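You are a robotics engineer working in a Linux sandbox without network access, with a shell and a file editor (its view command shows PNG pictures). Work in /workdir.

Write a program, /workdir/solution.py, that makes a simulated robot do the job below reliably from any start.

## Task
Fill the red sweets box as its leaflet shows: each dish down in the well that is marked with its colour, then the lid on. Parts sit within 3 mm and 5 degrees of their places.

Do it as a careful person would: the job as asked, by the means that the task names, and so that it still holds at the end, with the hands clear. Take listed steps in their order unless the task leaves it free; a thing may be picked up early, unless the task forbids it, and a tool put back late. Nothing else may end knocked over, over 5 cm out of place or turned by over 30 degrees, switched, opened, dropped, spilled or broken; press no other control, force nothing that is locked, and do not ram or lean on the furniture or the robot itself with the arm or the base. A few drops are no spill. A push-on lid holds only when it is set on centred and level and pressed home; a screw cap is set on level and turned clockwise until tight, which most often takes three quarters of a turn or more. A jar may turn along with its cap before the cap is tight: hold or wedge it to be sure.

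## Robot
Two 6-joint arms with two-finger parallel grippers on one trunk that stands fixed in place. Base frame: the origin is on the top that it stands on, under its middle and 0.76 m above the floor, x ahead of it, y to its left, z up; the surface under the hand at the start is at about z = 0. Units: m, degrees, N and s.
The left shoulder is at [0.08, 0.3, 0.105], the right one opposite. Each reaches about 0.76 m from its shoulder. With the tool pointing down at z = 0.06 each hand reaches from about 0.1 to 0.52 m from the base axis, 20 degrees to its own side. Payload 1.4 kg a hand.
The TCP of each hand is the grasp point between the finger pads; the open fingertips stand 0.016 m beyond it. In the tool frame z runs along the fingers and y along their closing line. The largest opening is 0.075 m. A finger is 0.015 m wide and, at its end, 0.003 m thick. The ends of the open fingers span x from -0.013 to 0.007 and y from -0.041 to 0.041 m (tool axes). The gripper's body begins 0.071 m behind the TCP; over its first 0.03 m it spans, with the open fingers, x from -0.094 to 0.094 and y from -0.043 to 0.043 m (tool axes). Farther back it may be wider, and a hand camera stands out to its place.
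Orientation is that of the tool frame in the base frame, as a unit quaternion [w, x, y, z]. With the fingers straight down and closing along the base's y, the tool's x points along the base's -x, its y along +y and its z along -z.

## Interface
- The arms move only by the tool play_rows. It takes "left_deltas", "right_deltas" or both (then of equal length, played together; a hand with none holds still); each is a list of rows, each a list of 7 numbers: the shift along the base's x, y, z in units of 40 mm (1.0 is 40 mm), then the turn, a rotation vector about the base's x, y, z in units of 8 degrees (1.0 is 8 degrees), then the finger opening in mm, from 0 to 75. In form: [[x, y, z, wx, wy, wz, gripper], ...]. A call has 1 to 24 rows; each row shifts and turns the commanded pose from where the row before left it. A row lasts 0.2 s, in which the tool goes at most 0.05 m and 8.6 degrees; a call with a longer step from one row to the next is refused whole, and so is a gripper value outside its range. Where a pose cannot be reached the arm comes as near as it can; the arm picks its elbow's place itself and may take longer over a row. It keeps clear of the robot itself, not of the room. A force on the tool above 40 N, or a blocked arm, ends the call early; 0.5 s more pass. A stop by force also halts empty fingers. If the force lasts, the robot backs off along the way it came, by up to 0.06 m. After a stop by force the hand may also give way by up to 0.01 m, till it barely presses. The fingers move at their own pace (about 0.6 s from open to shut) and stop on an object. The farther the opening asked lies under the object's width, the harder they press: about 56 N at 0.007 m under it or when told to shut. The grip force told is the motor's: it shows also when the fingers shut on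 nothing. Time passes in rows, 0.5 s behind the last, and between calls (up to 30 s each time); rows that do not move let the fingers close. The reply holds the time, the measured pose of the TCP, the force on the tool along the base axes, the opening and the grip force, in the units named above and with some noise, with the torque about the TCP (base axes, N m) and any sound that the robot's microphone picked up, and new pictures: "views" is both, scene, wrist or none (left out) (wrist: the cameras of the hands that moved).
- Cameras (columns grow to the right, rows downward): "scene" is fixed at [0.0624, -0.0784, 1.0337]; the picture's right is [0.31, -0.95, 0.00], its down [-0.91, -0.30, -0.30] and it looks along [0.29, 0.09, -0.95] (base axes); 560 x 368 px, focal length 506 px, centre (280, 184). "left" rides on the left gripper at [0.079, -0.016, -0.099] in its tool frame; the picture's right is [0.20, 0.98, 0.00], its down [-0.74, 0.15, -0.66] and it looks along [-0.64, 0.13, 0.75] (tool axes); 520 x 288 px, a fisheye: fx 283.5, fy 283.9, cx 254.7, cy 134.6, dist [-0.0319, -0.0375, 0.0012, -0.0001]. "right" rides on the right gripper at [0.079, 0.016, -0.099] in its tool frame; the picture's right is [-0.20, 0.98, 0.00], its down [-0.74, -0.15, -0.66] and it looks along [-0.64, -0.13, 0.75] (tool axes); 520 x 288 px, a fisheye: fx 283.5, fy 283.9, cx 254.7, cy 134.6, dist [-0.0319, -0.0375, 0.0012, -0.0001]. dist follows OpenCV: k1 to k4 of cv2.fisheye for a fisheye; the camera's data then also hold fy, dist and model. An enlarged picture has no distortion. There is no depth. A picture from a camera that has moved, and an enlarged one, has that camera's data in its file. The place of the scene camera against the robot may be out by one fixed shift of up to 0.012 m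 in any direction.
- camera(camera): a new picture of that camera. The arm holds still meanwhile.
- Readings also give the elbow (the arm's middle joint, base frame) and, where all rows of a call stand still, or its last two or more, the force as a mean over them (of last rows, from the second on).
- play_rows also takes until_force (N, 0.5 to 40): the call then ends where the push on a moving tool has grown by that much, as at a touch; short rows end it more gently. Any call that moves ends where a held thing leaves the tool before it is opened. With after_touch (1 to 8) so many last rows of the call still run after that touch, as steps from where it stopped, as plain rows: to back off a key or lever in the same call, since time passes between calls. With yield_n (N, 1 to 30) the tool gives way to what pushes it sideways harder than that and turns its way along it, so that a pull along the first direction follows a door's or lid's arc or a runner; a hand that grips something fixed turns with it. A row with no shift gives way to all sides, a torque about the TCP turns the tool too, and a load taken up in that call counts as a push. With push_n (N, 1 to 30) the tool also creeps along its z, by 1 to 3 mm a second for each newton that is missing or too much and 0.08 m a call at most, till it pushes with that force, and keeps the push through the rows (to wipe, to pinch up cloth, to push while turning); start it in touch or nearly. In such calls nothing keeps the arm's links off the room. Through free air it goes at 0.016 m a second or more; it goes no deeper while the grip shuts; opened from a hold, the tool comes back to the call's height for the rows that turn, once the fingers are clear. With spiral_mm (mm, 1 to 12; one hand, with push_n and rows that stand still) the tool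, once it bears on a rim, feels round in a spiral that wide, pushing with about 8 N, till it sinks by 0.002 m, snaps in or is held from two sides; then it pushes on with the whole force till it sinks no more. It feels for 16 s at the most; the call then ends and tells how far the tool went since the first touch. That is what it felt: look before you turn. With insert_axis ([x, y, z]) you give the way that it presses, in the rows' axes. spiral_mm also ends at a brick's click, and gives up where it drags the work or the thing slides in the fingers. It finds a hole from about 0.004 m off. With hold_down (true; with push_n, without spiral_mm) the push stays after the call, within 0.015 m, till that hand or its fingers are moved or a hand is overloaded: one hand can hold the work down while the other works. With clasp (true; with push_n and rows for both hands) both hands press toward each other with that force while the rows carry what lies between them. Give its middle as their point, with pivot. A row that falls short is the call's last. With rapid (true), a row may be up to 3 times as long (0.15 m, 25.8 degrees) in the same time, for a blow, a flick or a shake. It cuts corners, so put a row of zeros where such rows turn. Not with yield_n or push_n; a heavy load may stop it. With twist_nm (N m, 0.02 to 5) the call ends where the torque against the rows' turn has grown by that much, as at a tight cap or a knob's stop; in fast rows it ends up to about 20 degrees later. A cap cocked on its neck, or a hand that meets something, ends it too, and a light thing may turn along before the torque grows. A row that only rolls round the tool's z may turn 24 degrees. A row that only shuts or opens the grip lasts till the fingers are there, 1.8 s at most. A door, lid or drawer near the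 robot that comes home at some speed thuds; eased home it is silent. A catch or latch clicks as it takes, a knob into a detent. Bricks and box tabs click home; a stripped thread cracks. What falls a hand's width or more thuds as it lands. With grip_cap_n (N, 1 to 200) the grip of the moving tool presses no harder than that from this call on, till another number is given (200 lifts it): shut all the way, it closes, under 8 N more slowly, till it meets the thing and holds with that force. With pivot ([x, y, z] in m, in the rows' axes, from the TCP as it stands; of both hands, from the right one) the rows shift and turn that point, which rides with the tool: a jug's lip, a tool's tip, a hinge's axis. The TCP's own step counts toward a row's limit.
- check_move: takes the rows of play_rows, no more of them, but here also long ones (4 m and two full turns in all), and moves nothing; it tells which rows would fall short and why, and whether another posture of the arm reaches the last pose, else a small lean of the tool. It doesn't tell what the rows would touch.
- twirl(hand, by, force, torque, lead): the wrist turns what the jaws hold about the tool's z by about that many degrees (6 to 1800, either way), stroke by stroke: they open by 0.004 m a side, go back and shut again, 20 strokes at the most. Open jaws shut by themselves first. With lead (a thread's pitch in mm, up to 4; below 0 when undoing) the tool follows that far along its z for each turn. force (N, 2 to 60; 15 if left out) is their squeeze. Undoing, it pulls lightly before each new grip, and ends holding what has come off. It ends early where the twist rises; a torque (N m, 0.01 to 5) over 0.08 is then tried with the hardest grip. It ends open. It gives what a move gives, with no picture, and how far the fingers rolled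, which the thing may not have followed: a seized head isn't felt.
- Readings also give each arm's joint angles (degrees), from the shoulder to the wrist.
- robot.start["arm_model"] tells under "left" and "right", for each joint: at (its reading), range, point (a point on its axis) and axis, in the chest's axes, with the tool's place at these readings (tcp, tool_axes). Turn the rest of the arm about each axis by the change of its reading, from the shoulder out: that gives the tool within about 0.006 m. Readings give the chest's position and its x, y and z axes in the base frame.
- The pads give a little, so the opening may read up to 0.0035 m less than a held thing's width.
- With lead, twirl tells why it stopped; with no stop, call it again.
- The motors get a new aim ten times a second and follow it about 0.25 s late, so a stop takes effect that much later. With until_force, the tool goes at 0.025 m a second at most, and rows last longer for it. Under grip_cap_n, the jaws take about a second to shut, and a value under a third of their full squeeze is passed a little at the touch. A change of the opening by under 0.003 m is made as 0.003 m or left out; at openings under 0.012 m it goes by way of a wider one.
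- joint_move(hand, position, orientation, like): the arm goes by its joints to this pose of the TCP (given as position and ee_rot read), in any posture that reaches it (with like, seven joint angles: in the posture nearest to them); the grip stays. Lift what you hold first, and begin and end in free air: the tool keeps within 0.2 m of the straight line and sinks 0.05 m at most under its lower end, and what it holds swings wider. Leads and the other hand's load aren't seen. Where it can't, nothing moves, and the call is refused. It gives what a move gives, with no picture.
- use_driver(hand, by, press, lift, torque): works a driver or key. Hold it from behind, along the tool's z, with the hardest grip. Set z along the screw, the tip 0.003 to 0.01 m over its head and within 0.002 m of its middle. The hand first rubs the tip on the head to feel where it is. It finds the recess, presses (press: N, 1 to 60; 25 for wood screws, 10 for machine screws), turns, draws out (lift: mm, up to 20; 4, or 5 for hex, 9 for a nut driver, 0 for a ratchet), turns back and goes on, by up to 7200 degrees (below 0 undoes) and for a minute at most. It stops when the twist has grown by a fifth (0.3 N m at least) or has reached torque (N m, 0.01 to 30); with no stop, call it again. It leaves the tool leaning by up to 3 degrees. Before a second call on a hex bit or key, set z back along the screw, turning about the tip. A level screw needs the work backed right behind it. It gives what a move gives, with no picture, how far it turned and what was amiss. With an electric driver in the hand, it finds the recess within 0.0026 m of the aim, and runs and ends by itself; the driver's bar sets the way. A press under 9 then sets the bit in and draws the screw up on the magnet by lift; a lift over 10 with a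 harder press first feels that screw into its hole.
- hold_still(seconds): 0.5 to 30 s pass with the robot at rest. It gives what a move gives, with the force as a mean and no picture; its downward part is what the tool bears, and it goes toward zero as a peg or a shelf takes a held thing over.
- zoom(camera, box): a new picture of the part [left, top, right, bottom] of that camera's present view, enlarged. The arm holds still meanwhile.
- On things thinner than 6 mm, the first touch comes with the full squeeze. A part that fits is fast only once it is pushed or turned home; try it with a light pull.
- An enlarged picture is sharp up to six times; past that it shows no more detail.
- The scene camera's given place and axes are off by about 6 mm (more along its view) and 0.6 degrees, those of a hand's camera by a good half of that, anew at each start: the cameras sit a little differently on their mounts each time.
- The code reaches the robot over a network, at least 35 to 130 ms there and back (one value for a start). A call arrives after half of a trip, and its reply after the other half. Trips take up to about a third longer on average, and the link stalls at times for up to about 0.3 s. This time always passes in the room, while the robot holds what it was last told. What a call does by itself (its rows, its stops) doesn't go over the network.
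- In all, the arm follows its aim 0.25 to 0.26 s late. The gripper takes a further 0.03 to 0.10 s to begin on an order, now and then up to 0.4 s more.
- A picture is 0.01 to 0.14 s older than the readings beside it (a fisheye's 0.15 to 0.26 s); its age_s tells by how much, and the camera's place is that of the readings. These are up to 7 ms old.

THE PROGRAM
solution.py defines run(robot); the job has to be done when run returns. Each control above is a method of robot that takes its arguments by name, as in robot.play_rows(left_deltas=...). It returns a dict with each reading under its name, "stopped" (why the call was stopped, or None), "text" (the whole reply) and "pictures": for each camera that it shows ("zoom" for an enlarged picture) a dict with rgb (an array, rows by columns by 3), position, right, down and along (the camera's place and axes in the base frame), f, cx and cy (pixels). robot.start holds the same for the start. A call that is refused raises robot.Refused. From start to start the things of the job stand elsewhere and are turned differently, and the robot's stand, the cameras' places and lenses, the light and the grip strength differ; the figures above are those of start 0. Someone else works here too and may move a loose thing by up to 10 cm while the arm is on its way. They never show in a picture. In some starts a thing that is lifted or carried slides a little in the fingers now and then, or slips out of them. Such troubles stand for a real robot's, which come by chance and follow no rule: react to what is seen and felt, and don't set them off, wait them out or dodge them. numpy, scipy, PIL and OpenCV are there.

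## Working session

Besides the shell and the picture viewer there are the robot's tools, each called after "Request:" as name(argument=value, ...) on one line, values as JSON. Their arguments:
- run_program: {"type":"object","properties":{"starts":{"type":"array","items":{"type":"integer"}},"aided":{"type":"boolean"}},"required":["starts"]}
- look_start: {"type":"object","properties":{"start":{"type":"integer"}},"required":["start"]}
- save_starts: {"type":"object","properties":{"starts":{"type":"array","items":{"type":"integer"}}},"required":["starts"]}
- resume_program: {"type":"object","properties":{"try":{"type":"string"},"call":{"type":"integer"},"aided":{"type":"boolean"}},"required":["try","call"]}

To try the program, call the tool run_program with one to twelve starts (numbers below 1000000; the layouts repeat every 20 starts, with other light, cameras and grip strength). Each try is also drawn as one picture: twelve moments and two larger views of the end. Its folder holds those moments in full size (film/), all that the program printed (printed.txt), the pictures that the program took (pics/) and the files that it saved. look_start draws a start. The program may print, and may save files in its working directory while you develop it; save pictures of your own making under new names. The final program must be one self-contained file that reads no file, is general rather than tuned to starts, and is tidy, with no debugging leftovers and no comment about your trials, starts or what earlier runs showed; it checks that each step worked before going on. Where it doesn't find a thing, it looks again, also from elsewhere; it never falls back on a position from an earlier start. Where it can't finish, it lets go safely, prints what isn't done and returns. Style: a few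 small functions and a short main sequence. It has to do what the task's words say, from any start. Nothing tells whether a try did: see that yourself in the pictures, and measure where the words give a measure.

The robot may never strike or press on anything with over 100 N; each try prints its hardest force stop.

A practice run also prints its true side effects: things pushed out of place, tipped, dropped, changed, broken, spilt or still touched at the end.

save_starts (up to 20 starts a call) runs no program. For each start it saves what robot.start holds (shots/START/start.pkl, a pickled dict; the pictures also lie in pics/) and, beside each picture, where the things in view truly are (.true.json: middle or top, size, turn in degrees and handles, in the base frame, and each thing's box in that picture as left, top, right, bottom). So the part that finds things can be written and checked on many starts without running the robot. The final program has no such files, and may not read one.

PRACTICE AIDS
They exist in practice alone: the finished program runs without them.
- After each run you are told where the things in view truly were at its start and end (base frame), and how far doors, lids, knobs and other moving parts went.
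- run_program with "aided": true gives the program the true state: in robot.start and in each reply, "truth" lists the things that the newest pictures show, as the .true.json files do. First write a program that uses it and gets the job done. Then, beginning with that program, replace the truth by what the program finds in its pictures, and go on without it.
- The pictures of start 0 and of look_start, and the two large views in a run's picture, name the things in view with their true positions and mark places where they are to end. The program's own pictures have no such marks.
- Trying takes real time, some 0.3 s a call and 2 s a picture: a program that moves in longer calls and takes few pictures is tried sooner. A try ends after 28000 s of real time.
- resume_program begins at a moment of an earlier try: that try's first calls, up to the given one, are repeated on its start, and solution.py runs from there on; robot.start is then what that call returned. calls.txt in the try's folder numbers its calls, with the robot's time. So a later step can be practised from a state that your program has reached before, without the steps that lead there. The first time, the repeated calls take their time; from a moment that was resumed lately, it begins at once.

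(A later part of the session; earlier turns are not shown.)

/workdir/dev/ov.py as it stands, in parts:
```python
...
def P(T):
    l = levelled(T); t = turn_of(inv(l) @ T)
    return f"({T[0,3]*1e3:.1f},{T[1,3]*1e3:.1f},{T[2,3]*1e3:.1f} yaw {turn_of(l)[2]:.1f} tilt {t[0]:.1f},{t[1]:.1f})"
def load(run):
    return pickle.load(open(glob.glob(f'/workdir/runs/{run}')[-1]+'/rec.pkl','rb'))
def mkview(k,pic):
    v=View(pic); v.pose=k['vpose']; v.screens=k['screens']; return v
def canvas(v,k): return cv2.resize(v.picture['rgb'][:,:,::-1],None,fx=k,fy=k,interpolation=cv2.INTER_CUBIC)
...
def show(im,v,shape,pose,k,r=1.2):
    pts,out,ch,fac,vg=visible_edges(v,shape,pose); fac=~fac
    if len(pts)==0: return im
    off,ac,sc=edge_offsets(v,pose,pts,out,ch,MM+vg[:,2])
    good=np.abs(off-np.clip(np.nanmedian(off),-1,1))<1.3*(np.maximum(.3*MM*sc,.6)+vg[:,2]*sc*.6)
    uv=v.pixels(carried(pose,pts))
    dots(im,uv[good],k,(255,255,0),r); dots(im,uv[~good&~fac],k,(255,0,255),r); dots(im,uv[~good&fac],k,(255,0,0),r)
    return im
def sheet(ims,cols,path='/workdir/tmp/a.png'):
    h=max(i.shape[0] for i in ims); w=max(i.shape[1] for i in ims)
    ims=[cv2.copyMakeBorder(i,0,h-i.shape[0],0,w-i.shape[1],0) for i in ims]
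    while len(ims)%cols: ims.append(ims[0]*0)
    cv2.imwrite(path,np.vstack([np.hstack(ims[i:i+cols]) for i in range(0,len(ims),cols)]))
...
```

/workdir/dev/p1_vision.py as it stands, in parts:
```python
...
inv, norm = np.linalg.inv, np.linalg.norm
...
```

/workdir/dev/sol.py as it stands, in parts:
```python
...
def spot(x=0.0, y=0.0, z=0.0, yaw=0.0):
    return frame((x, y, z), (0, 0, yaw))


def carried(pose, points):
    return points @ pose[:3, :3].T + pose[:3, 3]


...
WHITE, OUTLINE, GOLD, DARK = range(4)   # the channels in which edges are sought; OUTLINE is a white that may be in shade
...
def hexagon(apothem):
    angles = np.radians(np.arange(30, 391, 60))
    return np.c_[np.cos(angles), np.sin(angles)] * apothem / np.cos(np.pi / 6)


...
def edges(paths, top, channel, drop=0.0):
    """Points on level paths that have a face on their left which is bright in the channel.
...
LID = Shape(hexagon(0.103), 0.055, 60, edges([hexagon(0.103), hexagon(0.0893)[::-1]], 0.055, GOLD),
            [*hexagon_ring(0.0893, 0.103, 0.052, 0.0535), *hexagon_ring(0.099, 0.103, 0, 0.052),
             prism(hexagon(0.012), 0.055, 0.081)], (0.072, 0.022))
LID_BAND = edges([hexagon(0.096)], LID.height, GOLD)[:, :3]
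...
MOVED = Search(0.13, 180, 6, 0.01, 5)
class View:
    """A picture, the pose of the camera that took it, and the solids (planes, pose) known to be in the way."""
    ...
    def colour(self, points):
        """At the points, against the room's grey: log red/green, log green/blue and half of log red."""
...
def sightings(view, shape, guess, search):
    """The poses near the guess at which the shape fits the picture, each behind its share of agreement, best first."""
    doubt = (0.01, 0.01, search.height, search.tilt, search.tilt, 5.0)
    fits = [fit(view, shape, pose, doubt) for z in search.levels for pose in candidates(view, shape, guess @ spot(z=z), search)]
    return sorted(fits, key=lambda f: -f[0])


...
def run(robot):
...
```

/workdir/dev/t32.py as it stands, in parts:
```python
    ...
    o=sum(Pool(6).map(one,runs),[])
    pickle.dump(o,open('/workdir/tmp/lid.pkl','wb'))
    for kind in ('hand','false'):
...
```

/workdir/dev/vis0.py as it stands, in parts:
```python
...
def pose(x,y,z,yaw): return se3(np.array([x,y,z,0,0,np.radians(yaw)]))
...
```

```bash
cd /workdir && cat dev/topple.py dev/shim.py dev/tl.sh dev/t35.py dev/replay.py; ls runs | tail -30
```

```text
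_turns0 = turns
def _reverse(job, part, want):
    shape = part.shape
    yaws, short = (range(0, 360, 60), 0) if shape is MIDDLE_DISH else ((90, 270), 0.009)
    takes = np.array([spot(0, 0, shape.height / 2, yaw) @ frame(turn=(0, lean, 0)) @ spot(z=-short) @ frame(-PAD) for yaw in yaws for lean in range(0, 360, 10)])
    takes = takes[(part.pose @ takes)[:, 2, 2] < -0.6]
    goals = (free_spots(job, part)[::5, None] @ tipped(shape, (90, 180) if want > 90 else (90,))).reshape(-1, 4, 4)
    noise = _rng.uniform(0, 12, len(goals))
    for hand in job.hands:
        costs = np.array([[abs(want - tilt_of(goal)) / 3 + n] for goal, n in zip(goals, noise)])
        for poses in (part.seen_by.get(hand, part.pose)[None], goals):
            upright = -(poses[:, None] @ takes)[..., 2, 2]
            costs = costs + trouble(job, hand, part, poses, takes) + np.where(upright > 0.55, 20 * (1 - upright), np.inf)
        for grasp, cost, goal in zip(takes, costs.min(axis=0), costs.argmin(axis=0)):
            yield cost, Way(hand, grasp, grasp, goals[goal], False)
def _lay(job, part, want):
    for _ in range(4):
        part.seen_by = {}
        for _ in range(3):
            for cost, way in sorted((c for c in _reverse(job, part, want) if c[0] < np.inf), key=lambda c: c[0]):
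                job.make_room(way.hand); pose = part.seen_by.get(way.hand, part.pose)
                if way.hand.could_reach(pose @ way.grasp, .005) and way.hand.could_reach(way.goal @ way.grasp, .01): break
            else: raise Setback('no reverse way')
            part.pose = pose
            if way.hand in part.seen_by: break
            find_again(job, way.hand, part); part.seen_by[way.hand] = part.pose
        job.rough.pop(part, None)
        turn_over(part, way)
        if abs(tilt_of(part.pose) - want) < 10: return
_put0 = put_in
def put_in(job, part):
    global _rng
    if part.name == 'red':
        _rng = np.random.default_rng(SEED + int(job.robot.start['left_position'][2] * 1e4))
        _S['plan'] = {str(_rng.choice(['green', 'yellow', 'brown', 'orange', 'white'])): int(_rng.choice([90, 180, 180])), 'pink': int(_rng.choice([90, 90, 180]))}
    if part.name in _S['plan']:
        _L('#### LAY', part.name, _S['plan'][part.name])
        try: _lay(job, part, _S['plan'][part.name])
        except Setback as e:
            print('lay failed', e)
            for hand in job.hands: recover(job, hand, part)
        _L('#### LAID', part.name, _P(part.pose)); print('laid', part.name, int(tilt_of(part.pose)), (part.pose[:2, 3] * 1e3).round())
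        part.pose = spot(*(part.pose[:2, 3] + _rng.uniform(-.05, .05, 2)))
    return _put0(job, part)


# ======================= dev shim =======================
import pickle as _pk, time as _time, sys as _sys, traceback as _tb
np.set_printoptions(precision=1, suppress=True, linewidth=200)
_S = dict(n=0, log=None, truth={}, t=0, rec=[], job=None, depth=0, fits=[])
_NAMES = {'red': 'melon seed dish', 'white': 'coconut dish', 'orange': 'kumquat dish', 'green': 'winter melon dish', 'yellow': 'ginger dish',
          'brown': 'tamarind dish', 'pink': 'lotus seed dish', 'lid': 'sweets box lid', 'box': 'sweets box base'}
def _L(*a):
    print('  ' * _S['depth'] + f"[{_S['n']} {_S['t']:.0f}s]", *a, file=_S['log'], flush=True)
def _P(T):
    if T is None: return 'None'
    l = levelled(T); t = turn_of(inv(l) @ T)
    if tilt_of(T) > 60: return f"({T[0,3]*1e3:.1f},{T[1,3]*1e3:.1f},{T[2,3]*1e3:.1f} TOPPLED {tilt_of(T):.0f} axis {T[0,2]:.2f},{T[1,2]:.2f})"
    return f"({T[0,3]*1e3:.1f},{T[1,3]*1e3:.1f},{T[2,3]*1e3:.1f} yaw {turn_of(l)[2]:.1f} tilt {t[0]:.1f},{t[1]:.1f})"
class _Robot:
    def __init__(s, r): s._r = r; s.start = r.start; s.Refused = r.Refused; _S['rec'].append(('start', {}, r.start))
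    def __getattr__(s, name):
        def call(**k):
            r = getattr(s._r, name)(**k); _S['n'] += 1; _S['t'] = r.get('time_s', _S['t'])
            _S['rec'].append((name, k, r))
            for t in (r.get('truth') or []): _S['truth'][t['name']] = t
            if name == 'play_rows':
                h = 'left' if 'left_deltas' in k else 'right'; rows = np.array(k[h + '_deltas'])
                extra = [l for l in r['text'].split('\n') if not any(l.startswith(p) for p in ('left_', 'right_', 'time_s', 'chest', 'left joints', 'right joints', 'truth'))]
                _L(h, len(rows), 'rows d', rows[:, :3].sum(0) * 40, rows[:, 3:6].sum(0) * 8, '->', np.array(r[h + '_position']) * 1e3, 'F', r[h + '_force'], 'gap', r[h + '_opening'],
                   {a: b for a, b in k.items() if a not in (h + '_deltas', 'views')} or '', r['stopped'] or '', *[x[:150] for x in extra])
            if name == 'check_move' and 'short' in r['text']: _L('check', r['text'][:130])
            return r
        return call
def _wrap(name, show):
    f = globals()[name]
    def g(*a, **k):
        if show(a, None, True) is not None: _L('>', name, show(a, None, True))
        _S['depth'] += 1
        try: r = f(*a, **k)
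        except Setback as e: _L('! SETBACK', name, e); raise
        finally: _S['depth'] -= 1
        if show(a, r, False) is not None: _L('<', name, show(a, r, False))
        return r
    globals()[name] = g
_fit0 = fit
def fit(view, shape, pose, *a, **k):
    r = _fit0(view, shape, pose, *a, **k); _S['fits'].append(r[0]); return r
_sight0 = sight
def sight(view, part, *a, **k):
    _S['fits'] = []; before = part.pose
    ok = _sight0(view, part, *a, **k)
    t = _S['truth'].get(_NAMES[part.name]); job = _S['job']
    rel = ''
    p = _S.get('part')
    if part is job.box and p is not None and p.seat is not None and norm((p.pose - part.pose)[:2, 3]) < .12:
        tp = _S['truth'].get(_NAMES[p.name])
        rel = 'REL ' + _P(inv(part.pose @ p.seat) @ p.pose) + (f" {tp['centre']} t{tp['tilt']}" if tp else '')
    _S['last'] = (view, part)
    _L('sight', part.name, ok, _P(part.pose), 'shares', ' '.join(f'{s:.2f}' for s in _S['fits']), rel, (t['centre'], t['yaw'] + 90, t['tilt']) if t else '')
    _S['rec'].append(('sight', dict(n=_S['n'], name=part.name, ok=ok, before=before, pose=part.pose, shape=tuple(part.shape), vpose=view.pose, screens=list(view.screens)), view.picture))
    return ok
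def _way(w):
    if w is None: return 'None'
    return f"{w.hand.name} direct={w.direct} grasp yaw {turn_of(levelled(w.grasp @ inv(DOWN)))[2]:.0f} lean {np.degrees(np.arcsin(w.grasp[2,0])):.0f} goal {_P(w.goal)}"
_wrap('plan', lambda a, r, pre: None if pre else _way(r))
_wrap('survey', lambda a, r, pre: _S.__setitem__('sv', _S['n']) if pre else None if _S.get('sv') == _S['n'] else ' '.join(f'{p.name}{_P(None if p.lost else p.pose)}' for p in a[0].loose()))
_wrap('study_box', lambda a, r, pre: a[1].name if pre else (r, np.degrees(a[1].skew), round(float(a[1].sag) * 1e3, 1), a[1].camera[:3, 3] * 1e3, a[0].scene_shift * 1e3, [int(turn_of(d.seat)[2].round()) if d.seat is not None else None for d in a[0].dishes]))
_wrap('bring', lambda a, r, pre: _S.__setitem__('part', a[1]) or a[1].name if pre else (a[1].name, _P(a[1].rest if a[1].rest is None else inv(a[1].seat) @ a[1].rest)))
for _n in ('pick_up', 'lower_into_box', 'set_down', 'steer', 'check_seat', 'turn_over'):
    _wrap(_n, lambda a, r, pre: '' if pre else None)
_wrap('watch_load', lambda a, r, pre: None if pre or a[1].looks != 1 else 'reset ' + _P(a[2].pose))
_wrap('find_again', lambda a, r, pre: '' if pre else (_P(a[2].pose), _S['truth'].get(_NAMES[a[2].name])))
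_is0 = is_it
def is_it(view, part, share, pose):
    ok = _is0(view, part, share, pose)
    if share == 1 and type(share) is int and part.name in COLOURS:
        _L('is_it', part.name, ok, 'rim %.2f %.2f' % rim_agreement(view, part.shape, pose), view.colour(patch(pose @ spot(z=part.shape.height - 0.003), 0.015)).astype(float).round(2).tolist())
    return ok
_look0 = Hand.look
def _look(self):
    v = _look0(self); _S['rec'].append(('sight', dict(n=_S['n'], name='look', ok=False, before=None, pose=None, shape=None, vpose=v.pose, screens=list(v.screens)), v.picture)); return v
Hand.look = _look
_init0 = Job.__init__
def _init(self, robot): _init0(self, robot); _S['job'] = self
Job.__init__ = _init
_run0 = run
def run(robot):
    _S['log'] = open('log.txt', 'w'); t0 = _time.process_time()
    try: _run0(_Robot(robot))
    except Exception: _L(_tb.format_exc()); print(_tb.format_exc()[-600:])
    finally:
        _L('cpu', _time.process_time() - t0); print('calls', _S['n'], 'cpu', int(_time.process_time() - t0))
        _pk.dump(_S['rec'], open('rec.pkl', 'wb'))
#!/bin/bash
# log of the turning steps
awk '/> turn_over/{on=1} /< bring|SETBACK bring|#### LAID|> find_again|> bring/{on=0} {if(on || /####|< find_again|SETBACK turn|< plan.*(TOPPLED|tilt -?[12][0-9])/) print}' /workdir/runs/$1/log.txt | sed -E "s/'size'.*//; s/^ *//; s/\{'name': '[a-z ]*', //; s/ +/ /g; s/the force on the tool changed.*/touch/" | grep -v "\] check " | cut -c1-${2:-190}
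import sys; sys.path.insert(0,'/workdir/dev')
from ov import *
def wire(im,v,shape,p,k,col):
    low, high = (carried(p, np.c_[shape.outline, np.full(len(shape.outline), z)]) for z in (FOOT, shape.height))
    for i,(a,b) in enumerate([*zip(high, high[1:]),*zip(low, low[1:]),*zip(low[1:], high[1:])]):
        w=a+(b-a)*np.linspace(.1,.9,5)[:,None]; w=w[~v.hides(w,shape.screens[0],p)]
        if len(w): dots(im,v.pixels(w),k,(0,0,255) if i<len(high)-1 else col,1.0)
run,lo,hi,name,x,y=sys.argv[1:7]; shape=MIDDLE_DISH if name=='pink' else OUTER_DISH; ims=[]
r=float(sys.argv[7]) if len(sys.argv)>7 else .12
for nm,a,pic in load(run):
    if nm=='sight' and a['name']=='look' and int(lo)<a['n']<=int(hi):
        v=mkview(a,pic); f=sorted(toppled_sightings(v,shape,patch(spot(float(x),float(y)),r,int(r/.002)+1)),key=lambda s:-s[0]); im=canvas(v,1)
        print(a['n'],[('%.2f'%s,(p[:3,3]*1e3).round().tolist(),p[:3,2].round(2).tolist()) for s,p in f[:3]])
        if f: wire(im,v,shape,f[0][1],1,(255,0,0))
        cv2.putText(im,str(a['n']),(5,20),0,.7,(0,255,255),2); ims.append(im)
sheet(ims,3)
class _Replay:
    def __init__(s, r):
        s._r = r; s.Refused = r.Refused
        rec = [x for x in _pk.load(open(f'/workdir/runs/{RUN}/rec.pkl', 'rb')) if x[0] != 'sight']
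        s.start = rec[0][2]; s.todo = rec[1:CALL + 1]
    def __getattr__(s, name):
        def call(**k):
            if s.todo:
                n, _, r = s.todo.pop(0); assert n == name, (n, name, len(s.todo)); return r
            return getattr(s._r, name)(**k)
        return call
_run1 = run
def run(robot): _run1(_Replay(robot))
024_start202
024_start203
024_start204
024_start205
024_start207
024_start211
024_start213
024_start216
024_start217
024_start218
024_start219
025_start220
025_start221
025_start222
025_start223
025_start224
025_start226
025_start228
025_start229
025_start230
025_start236
025_start242
025_start244
026_start236
027_start1
027_start3
027_start5
027_start6
027_start7
027_start8
```

```bash
cd /workdir && dev/tl.sh 027_start8 | head -80; cat runs/027_start8/printed.txt | head -30
```

```text
[113 181s] < find_again ('(162.8,218.7,1.6 yaw -7.1 tilt 0.4,0.2)', 'centre': [0.166, 0.222, 0.015], 
[185 267s] #### LAY yellow 180
[189 272s] < find_again ('(461.7,339.6,-1.3 yaw -6.8 tilt 0.6,-1.5)', 'centre': [0.459, 0.338, 0.015], 
[195 272s] > turn_over 
[196 279s] left 22 rows d [ 76.9 -36.7 -45.2] [ 52.8 31.2 -95.5] -> [455.6 293.6 99. ] F [-1.5, 1.1, 0.5] gap 0.075 
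[197 283s] left 4 rows d [ 4.1 35.4 -68.3] [ 0.2 -0.4 0. ] -> [458.8 329.3 31.5] F [1.9, -2.0, 0.6] gap 0.075 {'until_force': 12} 
[198 284s] left 3 rows d [0. 0. 0.] [0. 0. 0.] -> [458.4 329.8 31.1] F [0.8, -0.3, 1.7] gap 0.0558 
[199 290s] left 24 rows d [-227.4 -135. 99.2] [-45.5 -62.1 72.8] -> [231.4 194.6 128.7] F [0.4, -1.1, -0.7] gap 0.0558 
[200 291s] left 3 rows d [ 0. 0. -68.3] [ 0. -0. -0.] -> [230.9 193.5 60.3] F [-0.1, -0.4, -0.7] gap 0.0558 
[201 292s] left 1 rows d [ 0. 0. -25.] [ 0. -0. 0.] -> [233.6 196.6 38.7] F [-1.5, -1.2, 4.7] gap 0.0558 {'until_force': 8} 
[202 294s] left 3 rows d [0. 0. 0.] [0. 0. 0.] -> [233.7 196.4 37.2] F [0.0, -0.8, -0.5] gap 0.0747 
[203 295s] left 2 rows d [-29.1 -17.7 29.4] [ 0.3 0.5 -0. ] -> [203.9 178.9 65.8] F [0.0, 0.5, -0.8] gap 0.0747 
[204 300s] left 24 rows d [-76.8 288.9 77.3] [-42.3 12.9 78.8] -> [126.4 467.4 143.6] F [0.6, 1.5, 1.1] gap 0.0747 
[205 301s] left 1 rows d [ -7.1 -17.8 0. ] [0. 0. 0.] -> [119.5 450.2 144.1] F [-0.3, 1.3, 1.1] gap 0.0747 
[220 340s] < find_again ('(289.5,203.3,23.9 TOPPLED 90 axis -1.00,0.03)', 'centre': [0.263, 0.2, 0.03], 
[222 340s] > turn_over 
[223 355s] right 12 rows d [117. 48.2 -23.1] [25.8 10.2 35.7] -> [279.9 171.9 120.8] F [0.1, -1.1, 0.3] gap 0.0745 
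[224 359s] right 4 rows d [ -6.7 23.2 -79.5] [-0.2 0.3 0.1] -> [273. 194.6 41.3] F [-1.0, -0.7, 0.8] gap 0.0745 {'until_force': 12} 
[225 361s] right 3 rows d [0. 0. 0.] [0. 0. 0.] -> [274. 195.3 41.3] F [0.8, -0.5, 0.3] gap 0.0555 
[226 366s] right 24 rows d [ -2.1 -380.2 111.1] [ -0.3 -0.7 -67.9] -> [ 270.8 -185.4 149.5] F [1.7, 0.4, -1.1] gap 0.0555 
[227 368s] right 9 rows d [ -0.6 -114.1 -85. ] [ -0. 0.1 -20.4] -> [ 289.1 -294.5 86.9] F [-4.4, -4.4, 21.1] gap 0.0555 
[228 370s] right 1 rows d [-17.8 -4.5 -19.6] [-2.7 5.9 0.2] -> [ 293.1 -290. 89.6] F [-3.3, -1.7, 8.1] gap 0.0555 stopped in row 1 (right hand): the force on the tool passed its limit at 41 
[229 370s] right 2 rows d [-21.8 -9. -22.3] [-4.8 7.2 -0.7] -> [ 290.4 -290.7 85.4] F [1.3, 0.9, 15.2] gap 0.0555 stops so far: 1, the hardest at 41 N
[230 372s] right 1 rows d [ 0. 0. -25.] [ 0. 0. -0.] -> [ 293.5 -287.8 90.1] F [-1.8, -0.7, 2.3] gap 0.0555 {'until_force': 8} stopped in row 1 (right hand): touch
[231 373s] right 3 rows d [0. 0. 0.] [0. 0. 0.] -> [ 294.9 -289.7 89.9] F [0.5, 0.0, 2.5] gap 0.0742 stops so far: 1, the hardest at 41 N
[232 374s] right 2 rows d [-27. -11.5 34.2] [ 0. 0. -0.] -> [ 264. -302.2 118.8] F [-0.6, 0.6, -0.7] gap 0.0745 stops so far: 1, the hardest at 41 N
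[246 408s] < find_again ('(333.6,-337.7,23.9 TOPPLED 90 axis 0.00,1.00)', 'centre': [0.305, -0.276, 0.088], 
[246 408s] #### LAID yellow (333.6,-337.7,23.9 TOPPLED 90 axis 0.00,1.00)
[262 465s] < find_again ('(463.1,-444.6,24.0 TOPPLED 180 axis 0.00,0.00)', 'centre': [0.331, -0.267, 0.091], 
[264 465s] < plan right direct=False grasp yaw -90 lean 40 goal (315.0,-215.0,29.9 TOPPLED 90 axis 0.00,1.00)
[264 465s] > turn_over 
[265 483s] right 20 rows d [ 53. -157.6 -45.7] [-19.4 -13.6 113.4] -> [ 420.5 -444.4 97. ] F [0.3, -0.7, 1.6] gap 0.0745 stops so far: 1, the hardest at 41 N
[266 487s] right 4 rows d [ 28.6 -0.7 -75.2] [-0.1 -0.4 0.2] -> [ 448.8 -445. 21.3] F [0.0, 0.3, 0.9] gap 0.0745 {'until_force': 12} stops so far: 1, the hardest at 41 N
[267 489s] right 3 rows d [0. 0. 0.] [0. 0. 0.] -> [ 449.4 -446.2 21.4] F [0.3, -0.4, 0.7] gap 0.0 stops so far: 1, the hardest at 41 N
[267 489s] ! SETBACK turn_over the fingers missed it
[281 524s] < find_again ('(394.1,-342.0,23.9 TOPPLED 90 axis 1.00,-0.03)', 'centre': [0.331, -0.278, 0.088], 
[284 524s] < plan right direct=False grasp yaw 90 lean -90 goal (315.0,-215.0,29.9 TOPPLED 90 axis 0.00,1.00)
orange: it is not where it was
lay failed no reverse way
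laid yellow 89 [ 334. -338.]
yellow: the fingers missed it
yellow: it is not where it was
yellow: it or the box is not to be found
Not in place: yellow, brown, pink, lid.
calls 437 cpu 196
```

```bash
cd /workdir && grep -n "survey" runs/027_start8/log.txt | cut -c1-700 | head; grep -n -i "lid" runs/027_start8/log.txt | cut -c1-200 | head -5; ls runs/027_start8 runs/027_start8/film
```

```text
10:[33 63s] < survey box(345.6,-3.2,0.0 yaw 1.5 tilt 0.0,0.0) red(442.3,185.4,0.0 yaw -4.0 tilt 0.0,0.0) white(150.9,-5.7,0.0 yaw 41.3 tilt 0.0,0.0) orange(256.9,191.1,0.0 yaw -12.1 tilt 0.0,0.0) green(189.7,366.3,0.0 yaw -174.2 tilt 0.0,0.0) yellow(456.5,323.5,0.0 yaw -7.7 tilt 0.0,0.0) brown(298.3,332.2,0.0 yaw 3.2 tilt 0.0,0.0) pink(464.4,-185.4,0.0 yaw 5.7 tilt 0.0,0.0) lid(289.1,35.4,0.0 yaw 2.5 tilt 0.0,0.0)
398:[436 843s] < survey box(355.7,1.5,4.9 yaw 1.9 tilt 0.4,-0.9) yellowNone brown(300.0,348.7,0.0 yaw 3.2 tilt 0.0,0.0) pink(466.1,-168.8,0.0 yaw 5.7 tilt 0.0,0.0) lid(289.1,35.4,0.0 yaw 2.5 tilt 0.0,0.0)
10:[33 63s] < survey box(345.6,-3.2,0.0 yaw 1.5 tilt 0.0,0.0) red(442.3,185.4,0.0 yaw -4.0 tilt 0.0,0.0) white(150.9,-5.7,0.0 yaw 41.3 tilt 0.0,0.0) orange(256.9,191.1,0.0 yaw -12.1 tilt 0.0,0.0) gree
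398:[436 843s] < survey box(355.7,1.5,4.9 yaw 1.9 tilt 0.4,-0.9) yellowNone brown(300.0,348.7,0.0 yaw 3.2 tilt 0.0,0.0) pink(466.1,-168.8,0.0 yaw 5.7 tilt 0.0,0.0) lid(289.1,35.4,0.0 yaw 2.5 tilt 0.0,
runs/027_start8:
calls.txt
film
film.png
log.txt
pics
printed.txt
rec.pkl
solution.py

runs/027_start8/film:
00_0s.png
01_31s.png
02_63s.png
03_100s.png
04_144s.png
05_202s.png
06_258s.png
07_371s.png
08_538s.png
09_675s.png
10_754s.png
11_849s.png
```

View /workdir/runs/027_start8/film.png

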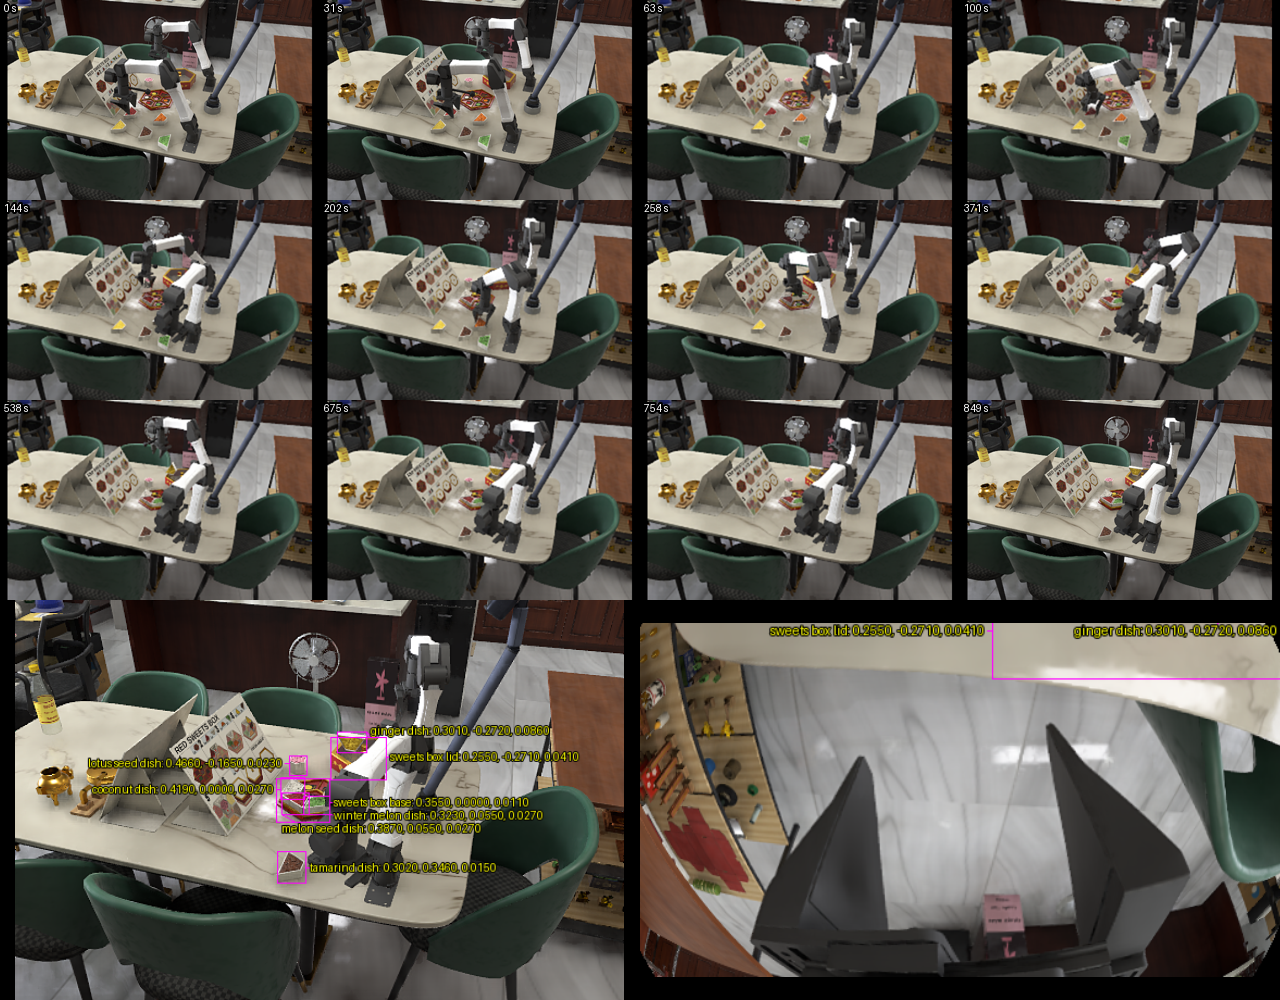

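```bash
cd /workdir && cat dev/ov.py dev/evsurvey.py; ls runs/027_start8/pics | head -20; for r in runs/02[1-7]_start*; do echo -n "$(basename $r) "; grep -m1 "< survey" $r/log.txt | grep -o "lid[(N].*" | cut -c1-30; done | column -c 200
```

```text
import sys,pickle,glob
sys.path.insert(0,'/workdir/dev')
from sol import *
import sol
np.set_printoptions(precision=1,suppress=True,linewidth=200)
def P(T):
    l = levelled(T); t = turn_of(inv(l) @ T)
    return f"({T[0,3]*1e3:.1f},{T[1,3]*1e3:.1f},{T[2,3]*1e3:.1f} yaw {turn_of(l)[2]:.1f} tilt {t[0]:.1f},{t[1]:.1f})"
def load(run):
    return pickle.load(open(glob.glob(f'/workdir/runs/{run}')[-1]+'/rec.pkl','rb'))
def mkview(k,pic):
    v=View(pic); v.pose=k['vpose']; v.screens=k['screens']; return v
def canvas(v,k): return cv2.resize(v.picture['rgb'][:,:,::-1],None,fx=k,fy=k,interpolation=cv2.INTER_CUBIC)
def dots(im,uv,k,col,r=1):
    for p in (uv+.5)*k-.5: cv2.circle(im,tuple(np.round(p*16).astype(int).tolist()),int(r*16),col,-1,cv2.LINE_AA,4)
def show(im,v,shape,pose,k,r=1.2):
    pts,out,ch,fac,vg=visible_edges(v,shape,pose); fac=~fac
    if len(pts)==0: return im
    off,ac,sc=edge_offsets(v,pose,pts,out,ch,MM+vg[:,2])
    good=np.abs(off-np.clip(np.nanmedian(off),-1,1))<1.3*(np.maximum(.3*MM*sc,.6)+vg[:,2]*sc*.6)
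    uv=v.pixels(carried(pose,pts))
    dots(im,uv[good],k,(255,255,0),r); dots(im,uv[~good&~fac],k,(255,0,255),r); dots(im,uv[~good&fac],k,(255,0,0),r)
    return im
def sheet(ims,cols,path='/workdir/tmp/a.png'):
    h=max(i.shape[0] for i in ims); w=max(i.shape[1] for i in ims)
    ims=[cv2.copyMakeBorder(i,0,h-i.shape[0],0,w-i.shape[1],0) for i in ims]
    while len(ims)%cols: ims.append(ims[0]*0)
    cv2.imwrite(path,np.vstack([np.hstack(ims[i:i+cols]) for i in range(0,len(ims),cols)]))
if __name__=='__main__':
    rec=load(sys.argv[1]); k=float(sys.argv[2]); ims=[]
    for n in map(int,sys.argv[3:]):
        im=None
        for name,a,pic in rec:
            if name=='sight' and a['n']==n:
                v=mkview(a,pic)
                if im is None: im=canvas(v,k)
                if a['shape']: show(im,v,Shape(*a['shape']),a['pose'],k,1.2 if k>1.4 else .8)
        if im is None:
            r=[r for name,a,r in rec if name!='sight'][n]; im=canvas(View(list(r['pictures'].values())[0]),k)
        cv2.putText(im,str(n),(5,20),0,.7,(0,255,255),2); ims.append(im)
    sheet(ims,max(1,int(1600/(520*k))))
import sys,glob,pickle,numpy as np,cv2
from evfit import mod
from multiprocessing import Pool
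class Stop(Exception): pass
def work(a):
    f,run=a; m=mod(f)
    rec=[x for x in pickle.load(open(run+'/rec.pkl','rb')) if x[0]!='sight']
    i=[n for n,_,_ in rec].index('zoom')-1
    it=iter(rec[i:])
    class R:
        start=rec[0][2]
        def camera(s,**k): return next(it)[2]
        def zoom(s,**k): return next(it)[2]
    job=m.Job(R()); shares={}
    m.lookouts=lambda job:[m.scene_views(job)]
    is0=m.is_it
    def is_it(v,p,s,pose):
        ok=is0(v,p,s,pose)
        if ok: shares[p.name]=max(s,shares.get(p.name,0))
        return ok
    m.is_it=is_it
    m.survey(job)
    return [(shares.get(p.name,0),*p.pose[:2,3]) for p in job.loose()]
if __name__=='__main__':
    runs=sorted(glob.glob('/workdir/runs/015_*')+glob.glob('/workdir/runs/02[12]_*')); res=[]
    for f in sys.argv[1:]:
        with Pool(2) as p: R=np.array(p.map(work,[(f,r) for r in runs]))
        res.append(R); s=R[...,0]
        print(f,'missed',(s==0).sum(0),'min',np.where(s>0,s,9).min(0).round(2),'p10',np.nanpercentile(np.where(s>0,s,np.nan),10,axis=0).round(2))
        print([ (runs[i][-8:],j) for i,j in zip(*np.nonzero(np.linalg.norm(R[...,1:]-res[0][...,1:],axis=-1)>.004))])
000_left.json
000_left.png
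000_right.json
000_right.png
000_scene.json
000_scene.png
001_left.json
001_left.png
002_right.json
002_right.png
006_scene.json
006_scene.png
007_zoom.json
007_zoom.png
008_zoom.json
008_zoom.png
009_zoom.json
009_zoom.png
010_zoom.json
010_zoom.pngbash: column: command not found
```

```bash
cd /workdir && for r in runs/02[1-7]_start*; do echo -n "$(basename $r | cut -c1-3,10-) "; grep -m1 "< survey" $r/log.txt | grep -o "lid[(N].*" | cut -c4-16 | tr '\n' ';'; done; echo; cat > dev/t36.py <<'E'
import sys; sys.path.insert(0,'/workdir/dev')
from ov import *
rec=[x for x in load(sys.argv[1]) if x[0]!='sight']
ims=[]
for i,(n,k,r) in enumerate(rec[:40]):
    if n=='zoom':
        v=View(r['pictures']['zoom']); im=canvas(v,1)
        # the place looked at
        ray=v.pose[:3,2]; place=spot(*(v.pose[:3,3]-ray*v.pose[2,3]/ray[2])[:2])
        f=sightings(v,LID,place,MOVED._replace(reach=0.14,count=3))
        print(i,[( '%.2f'%s,P(p),(v.colour(carried(p,LID_BAND))@(-1,1,0)).round(2)) for s,p in f[:2]])
        show(im,v,LID,f[0][1],1,.8); ims.append(im)
sheet(ims[:8],4)
E
python3 dev/t36.py 027_start8
```

```text
021112 (256.5,-300.1;021113 (279.2,-290.4;021114 (280.3,-326.9;021115 (271.3,-276.3;021116 (404.3,-303.5;021117 (312.1,-297.6;021118 (262.1,-285.0;021119 (295.8,-318.8;021120 (250.6,-283.8;021122 (316.5,-303.9;021124 (325.2,-272.9;021131 (291.1,-365.8;022140 (249.5,-305.6;022142 (306.4,-301.2;022143 (297.9,-336.9;022144 (308.2,-268.8;022150 (322.2,-231.5;022156 (370.2,-315.6;022158 (259.0,-285.5;022159 (272.7,-327.9;023100 (261.3,-291.8;023103 (262.7,-235.8;023107 (291.0,-281.5;023111 (234.4,-293.4;023118 (262.1,-285.0;023120 (250.8,-283.8;023140 (249.5,-305.7;023143 (297.9,-336.9;023144 (308.2,-268.8;023156 (319.0,-261.6;024200 (251.7,-284.1;024202 (320.3,-312.4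;024203 (287.1,-335.9;024204 (311.2,-273.5;024205 (304.2,-320.5;024207 (303.1,-282.7;024211 (229.3,-263.7;024213 (293.6,-307.0;024216 (303.2,28.3,0;024217 (300.4,-303.9;024218 (262.8,-273.7;024219 (299.0,-327.9;025220 (270.9,-299.4;025221 (299.8,-275.4;025222 (319.5,-320.2;025223 (287.8,-318.4;025224 (305.5,-305.3;025226 (308.8,-293.6;025228 (279.2,-272.6;025229 (308.7,-313.1;025230 (307.1,-204.9;025236 (326.0,-300.3;025242 (314.5,-300.6;025244 (322.2,-277.3;026236 (326.0,-300.3;0271 (274.6,-293.8;0273 (407.9,-334.7;0275 (296.2,-324.7;0276 (320.3,-293.3;0277 (298.3,-298.9;0278 (289.1,35.4,0;
6 [('0.39', '(399.8,-153.1,-0.4 yaw -8.3 tilt -0.5,0.8)', np.float64(0.28)), ('0.36', '(383.6,-141.5,0.1 yaw -8.8 tilt 0.9,0.5)', np.float64(0.29))]
7 [('0.40', '(335.6,34.2,0.2 yaw 0.1 tilt 0.3,0.4)', np.float64(0.26)), ('0.37', '(405.5,-136.9,1.1 yaw -9.6 tilt -1.0,2.2)', np.float64(0.36))]
8 [('0.57', '(329.4,30.8,-1.5 yaw -0.7 tilt -0.9,1.3)', np.float64(0.63)), ('0.29', '(344.6,47.2,1.9 yaw -6.1 tilt -1.7,3.7)', np.float64(0.07))]
9 [('0.16', '(242.6,96.6,0.4 yaw -19.5 tilt -2.0,0.4)', np.float64(-0.07)), ('0.03', '(259.7,100.4,0.4 yaw -14.5 tilt 0.3,-0.1)', np.float64(-0.08))]
10 [('0.25', '(396.8,-149.9,-0.3 yaw -7.7 tilt -1.0,0.6)', np.float64(-0.0)), ('0.25', '(415.2,-137.3,2.7 yaw -0.4 tilt -1.5,-0.4)', np.float64(0.05))]
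11 [('0.44', '(335.6,37.7,0.0 yaw 0.7 tilt 0.8,-1.6)', np.float64(0.13)), ('0.26', '(396.9,-149.9,-0.2 yaw -7.7 tilt -1.2,0.6)', np.float64(-0.01))]
12 [('0.57', '(325.6,47.8,3.8 yaw 0.8 tilt 0.8,-1.8)', np.float64(0.08)), ('0.52', '(335.6,37.7,0.0 yaw 0.7 tilt 0.8,-1.8)', np.float64(0.15))]
13 [('0.57', '(340.0,31.4,-1.8 yaw -0.5 tilt 1.3,-0.1)', np.float64(0.42)), ('0.51', '(322.1,45.5,-3.3 yaw -0.9 tilt 2.9,-1.0)', np.float64(0.49))]
17 [('0.46', '(334.7,35.0,0.5 yaw 0.4 tilt -0.1,-0.3)', np.float64(0.15)), ('0.23', '(405.1,-152.9,0.0 yaw -14.8 tilt 0.2,-1.0)', np.float64(0.4))]
18 [('0.59', '(335.8,31.1,-2.2 yaw 0.5 tilt -0.3,-0.3)', np.float64(0.1)), ('0.45', '(347.3,44.6,-0.6 yaw -1.3 tilt -0.1,1.2)', np.float64(-0.13))]
19 [('0.66', '(333.8,38.9,3.3 yaw 0.2 tilt 0.6,-0.1)', np.float64(0.37)), ('0.43', '(352.0,23.0,-1.4 yaw 1.8 tilt -0.6,-1.5)', np.float64(0.05))]
20 [('0.17', '(194.6,95.2,1.6 yaw -12.0 tilt 0.6,-1.4)', np.float64(-0.02)), ('0.12', '(210.6,82.9,1.9 yaw -10.2 tilt 0.5,-2.0)', np.float64(-0.01))]
21 [('0.62', '(340.0,40.3,-0.5 yaw -2.1 tilt -0.3,1.5)', np.float64(0.19)), ('0.25', '(419.4,-131.4,-4.2 yaw 0.9 tilt 2.5,0.8)', np.float64(0.08))]
22 [('0.56', '(334.3,37.7,2.4 yaw 0.4 tilt -0.1,-0.5)', np.float64(-0.03)), ('0.35', '(351.8,24.3,-0.4 yaw 1.7 tilt -0.7,-1.6)', np.float64(0.15))]
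23 [('0.56', '(334.2,36.8,1.4 yaw 0.9 tilt 0.0,-0.8)', np.float64(0.24)), ('0.41', '(348.0,40.2,-3.4 yaw -0.6 tilt 0.1,0.8)', np.float64(-0.43))]
24 [('0.55', '(338.0,33.2,-1.2 yaw 0.2 tilt 0.9,-0.7)', np.float64(0.46)), ('0.53', '(323.3,43.5,-0.9 yaw -0.6 tilt 1.7,-0.3)', np.float64(0.41))]
```

```bash
cd /workdir && cat > dev/t36.py <<'E'
import sys; sys.path.insert(0,'/workdir/dev')
from ov import *
rec=[x for x in load(sys.argv[1]) if x[0]!='sight']
ims=[]
places=[spot(x,y) for x, y in np.mgrid[0.2:0.46:2j, -0.34:0.38:4j].reshape(2, -1).T]
j=0
for i,(n,k,r) in enumerate(rec[:40]):
    if n=='zoom':
        v=View(r['pictures']['zoom']); im=canvas(v,1)
        place=places[j%8]; j+=1
        f=sightings(v,LID,place,MOVED._replace(reach=0.14,count=3))
        print(i,[( '%.2f'%s,P(p),float((v.colour(carried(p,LID_BAND))@(-1,1,0)).round(2))) for s,p in f[:1]])
        if f[0][0]>.5 or j%4==1: show(im,v,LID,f[0][1],1,.8); ims.append(im)
sheet(ims[:9],3)
E
python3 dev/t36.py 027_start8
```

```text
6 [('0.68', '(273.0,-300.2,-1.2 yaw -7.6 tilt -0.1,-0.0)', 0.55)]
7 [('0.45', '(335.4,36.4,-1.1 yaw 1.7 tilt 0.9,-0.6)', 0.35)]
8 [('0.59', '(329.2,31.7,-1.0 yaw -0.7 tilt -0.8,1.3)', 0.62)]
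9 [('0.23', '(103.6,364.9,1.5 yaw -1.1 tilt -0.7,-2.0)', 0.1)]
10 [('0.34', '(344.8,-476.4,1.5 yaw -7.3 tilt -0.6,-0.4)', 0.17)]
11 [('0.44', '(335.4,38.4,0.5 yaw 0.7 tilt 0.8,-1.6)', 0.14)]
12 [('0.57', '(325.8,47.3,3.5 yaw 0.9 tilt 0.8,-1.8)', 0.09)]
13 [('0.25', '(357.8,330.4,1.3 yaw -6.4 tilt -0.3,1.0)', 0.06)]
17 [('0.62', '(274.3,-303.3,-2.7 yaw -7.6 tilt -0.1,0.0)', 0.46)]
18 [('0.59', '(336.0,30.5,-2.6 yaw 0.5 tilt -0.4,-0.3)', 0.14)]
19 [('0.65', '(333.8,38.7,3.1 yaw 0.3 tilt 0.6,-0.1)', 0.37)]
20 [('0.23', '(93.4,391.3,-1.6 yaw -29.0 tilt 0.2,0.0)', 0.11)]
21 [('0.16', '(452.6,-204.8,-1.5 yaw -31.9 tilt -1.0,0.3)', -0.01)]
22 [('0.56', '(334.7,36.5,1.6 yaw 0.4 tilt -0.2,-0.5)', 0.02)]
23 [('0.62', '(336.9,29.9,-2.8 yaw -0.2 tilt 0.3,0.3)', 0.39)]
24 [('0.20', '(569.7,343.8,1.3 yaw -7.5 tilt -0.3,0.9)', -0.0)]
```

View /workdir/tmp/a.png

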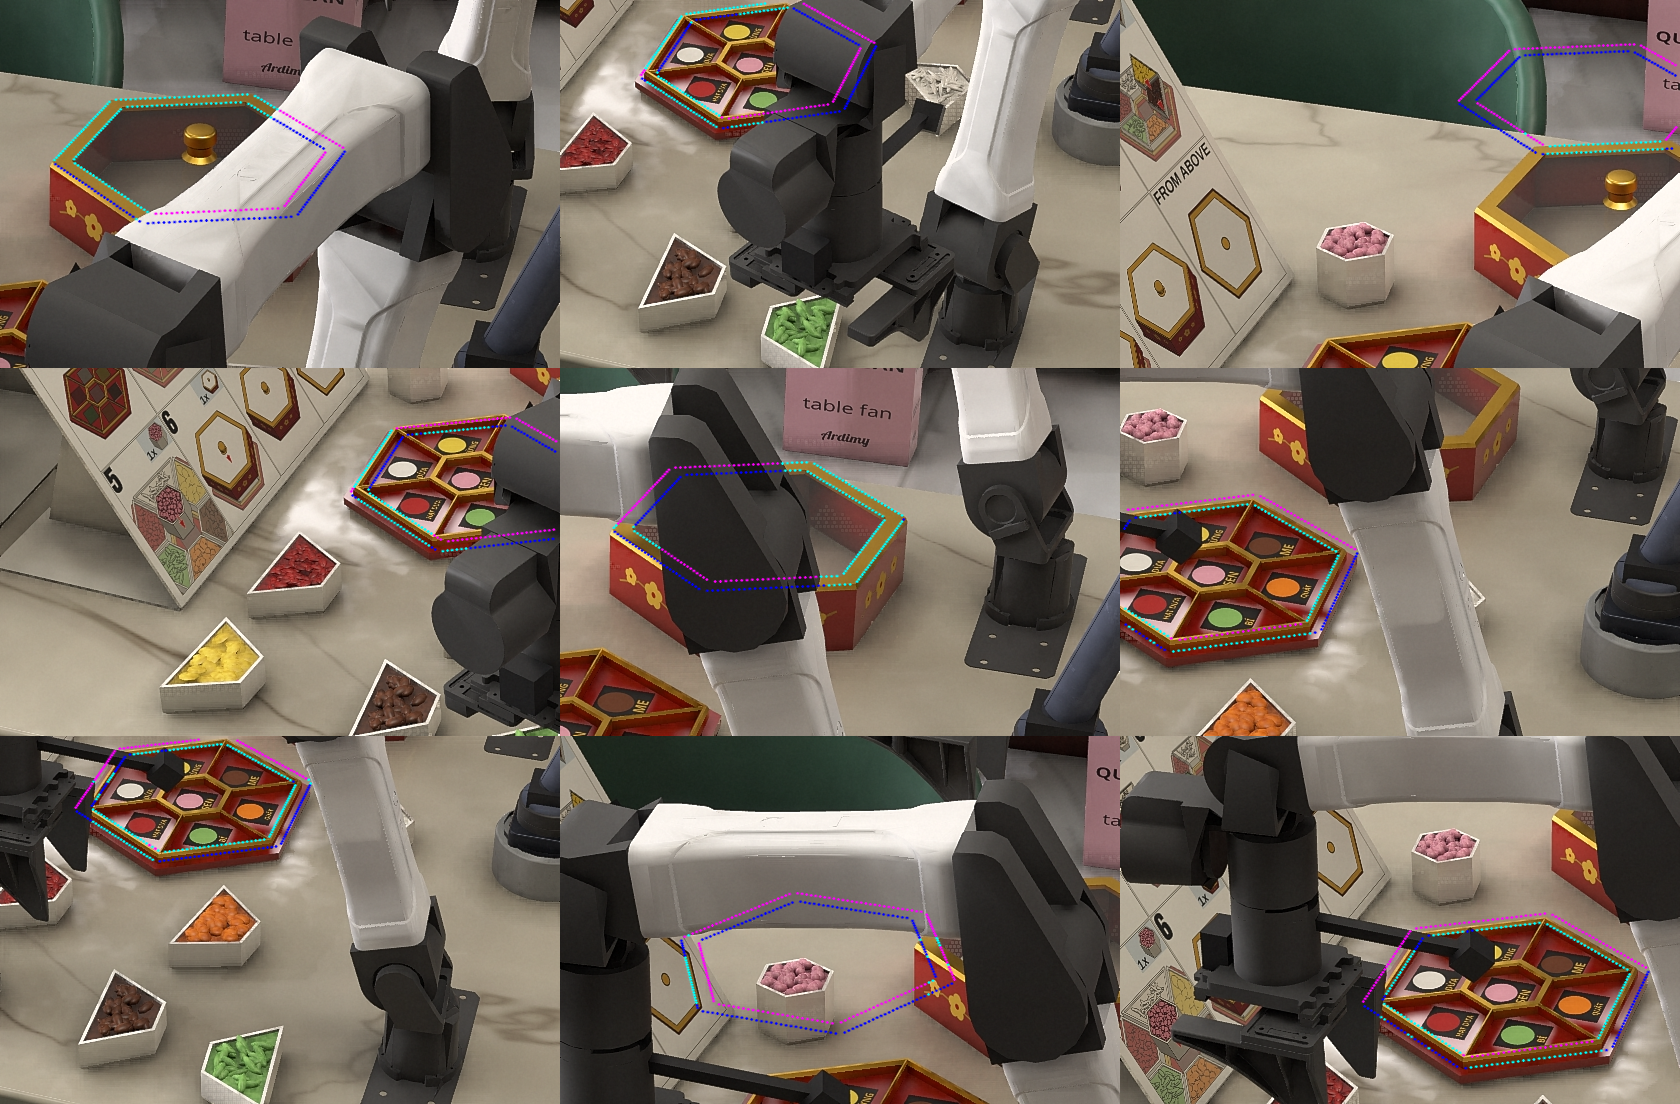

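```bash
cd /workdir && cat > dev/t37.py <<'E'
import sys; sys.path.insert(0,'/workdir/dev')
from ov import *
import re
from multiprocessing import Pool
def ring(a): return edges([hexagon(a)], LID.height, GOLD)[:, :3]
def work(run):
    rec=pickle.load(open(run+'/rec.pkl','rb')); out=[]
    box=[np.array(a['pose'][:2,3]) for n,a,p in rec if n=='sight' and a['name']=='box' and a['ok']]
    if not box: return out
    box=box[0]
    def feat(v,s,p,kind):
        f=[float(v.colour(carried(p,ring(a)))@(-1,1,0)) for a in (.0925,.096,.0995)]
        out.append((run[-12:],kind,norm(p[:2,3]-box)<.12 and p[2,3]<.008 and kind!='sight',s,*f))
    k=0
    for n,a,r in rec:
        if n=='zoom' and k<8:
            v=View(r['pictures']['zoom']); place=[spot(x,y) for x, y in np.mgrid[0.2:0.46:2j, -0.34:0.38:4j].reshape(2, -1).T][k]; k+=1
            if k in (1,2,3,6,7):
                for s,p in sightings(v,LID,place,MOVED._replace(reach=0.14,count=3))[:2]:
                    if s>.58: feat(v,s,p,'zoom')
    looks=[(a,p) for n,a,p in rec if n=='sight' and a['name']=='box' and a['ok']][:2]
    for a,p in looks:
        v=mkview(a,p)
        for s,p in sightings(v,LID,spot(*box),MOVED._replace(reach=0.14,count=3)):
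            if s>.58: feat(v,s,p,'hand')
    for a,p in [(a,p) for n,a,p in rec if n=='sight' and a['name']=='lid' and a['ok']][:2]:
        feat(mkview(a,p),1,a['pose'],'sight')
    return out
if __name__=='__main__':
    runs=sorted(glob.glob('/workdir/runs/02[2457]_*'))
    with Pool(2) as p: R=sum(p.map(work,runs),[])
    pickle.dump(R,open('/workdir/tmp/lid.pkl','wb'))
    for false in (True,False):
        for kind in ('zoom','hand','sight'):
            A=np.array([r[3:] for r in R if r[2]==false and r[1]==kind])
            if len(A): print('false' if false else 'true',kind,len(A),'share',np.percentile(A[:,0],[0,50,100]).round(2).tolist(),'mid',np.percentile(A[:,2],[0,5,50,95,100]).round(2).tolist(),'min',np.percentile(A[:,[1,3]].min(1),[0,5,50,95,100]).round(2).tolist())
E
time python3 dev/t37.py
```

```text
false zoom 30 share [0.58, 0.63, 0.77] mid [-1.02, -0.97, -0.43, -0.03, 0.62] min [-0.79, -0.75, -0.23, 0.24, 0.27]
false hand 1 share [0.59, 0.59, 0.59] mid [0.16, 0.16, 0.16, 0.16, 0.16] min [0.02, 0.02, 0.02, 0.02, 0.02]
true zoom 77 share [0.58, 0.77, 1.0] mid [-0.89, -0.81, 0.04, 0.79, 0.82] min [-0.88, -0.62, -0.02, 0.78, 0.82]
true hand 2 share [0.59, 0.62, 0.65] mid [0.1, 0.12, 0.29, 0.46, 0.47] min [-0.01, 0.01, 0.18, 0.36, 0.38]
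true sight 70 share [1.0, 1.0, 1.0] mid [0.53, 0.54, 0.63, 0.76, 0.83] min [0.45, 0.49, 0.6, 0.73, 0.8]
real	1m4.084s
user	1m34.252s
sys	0m3.980s
```

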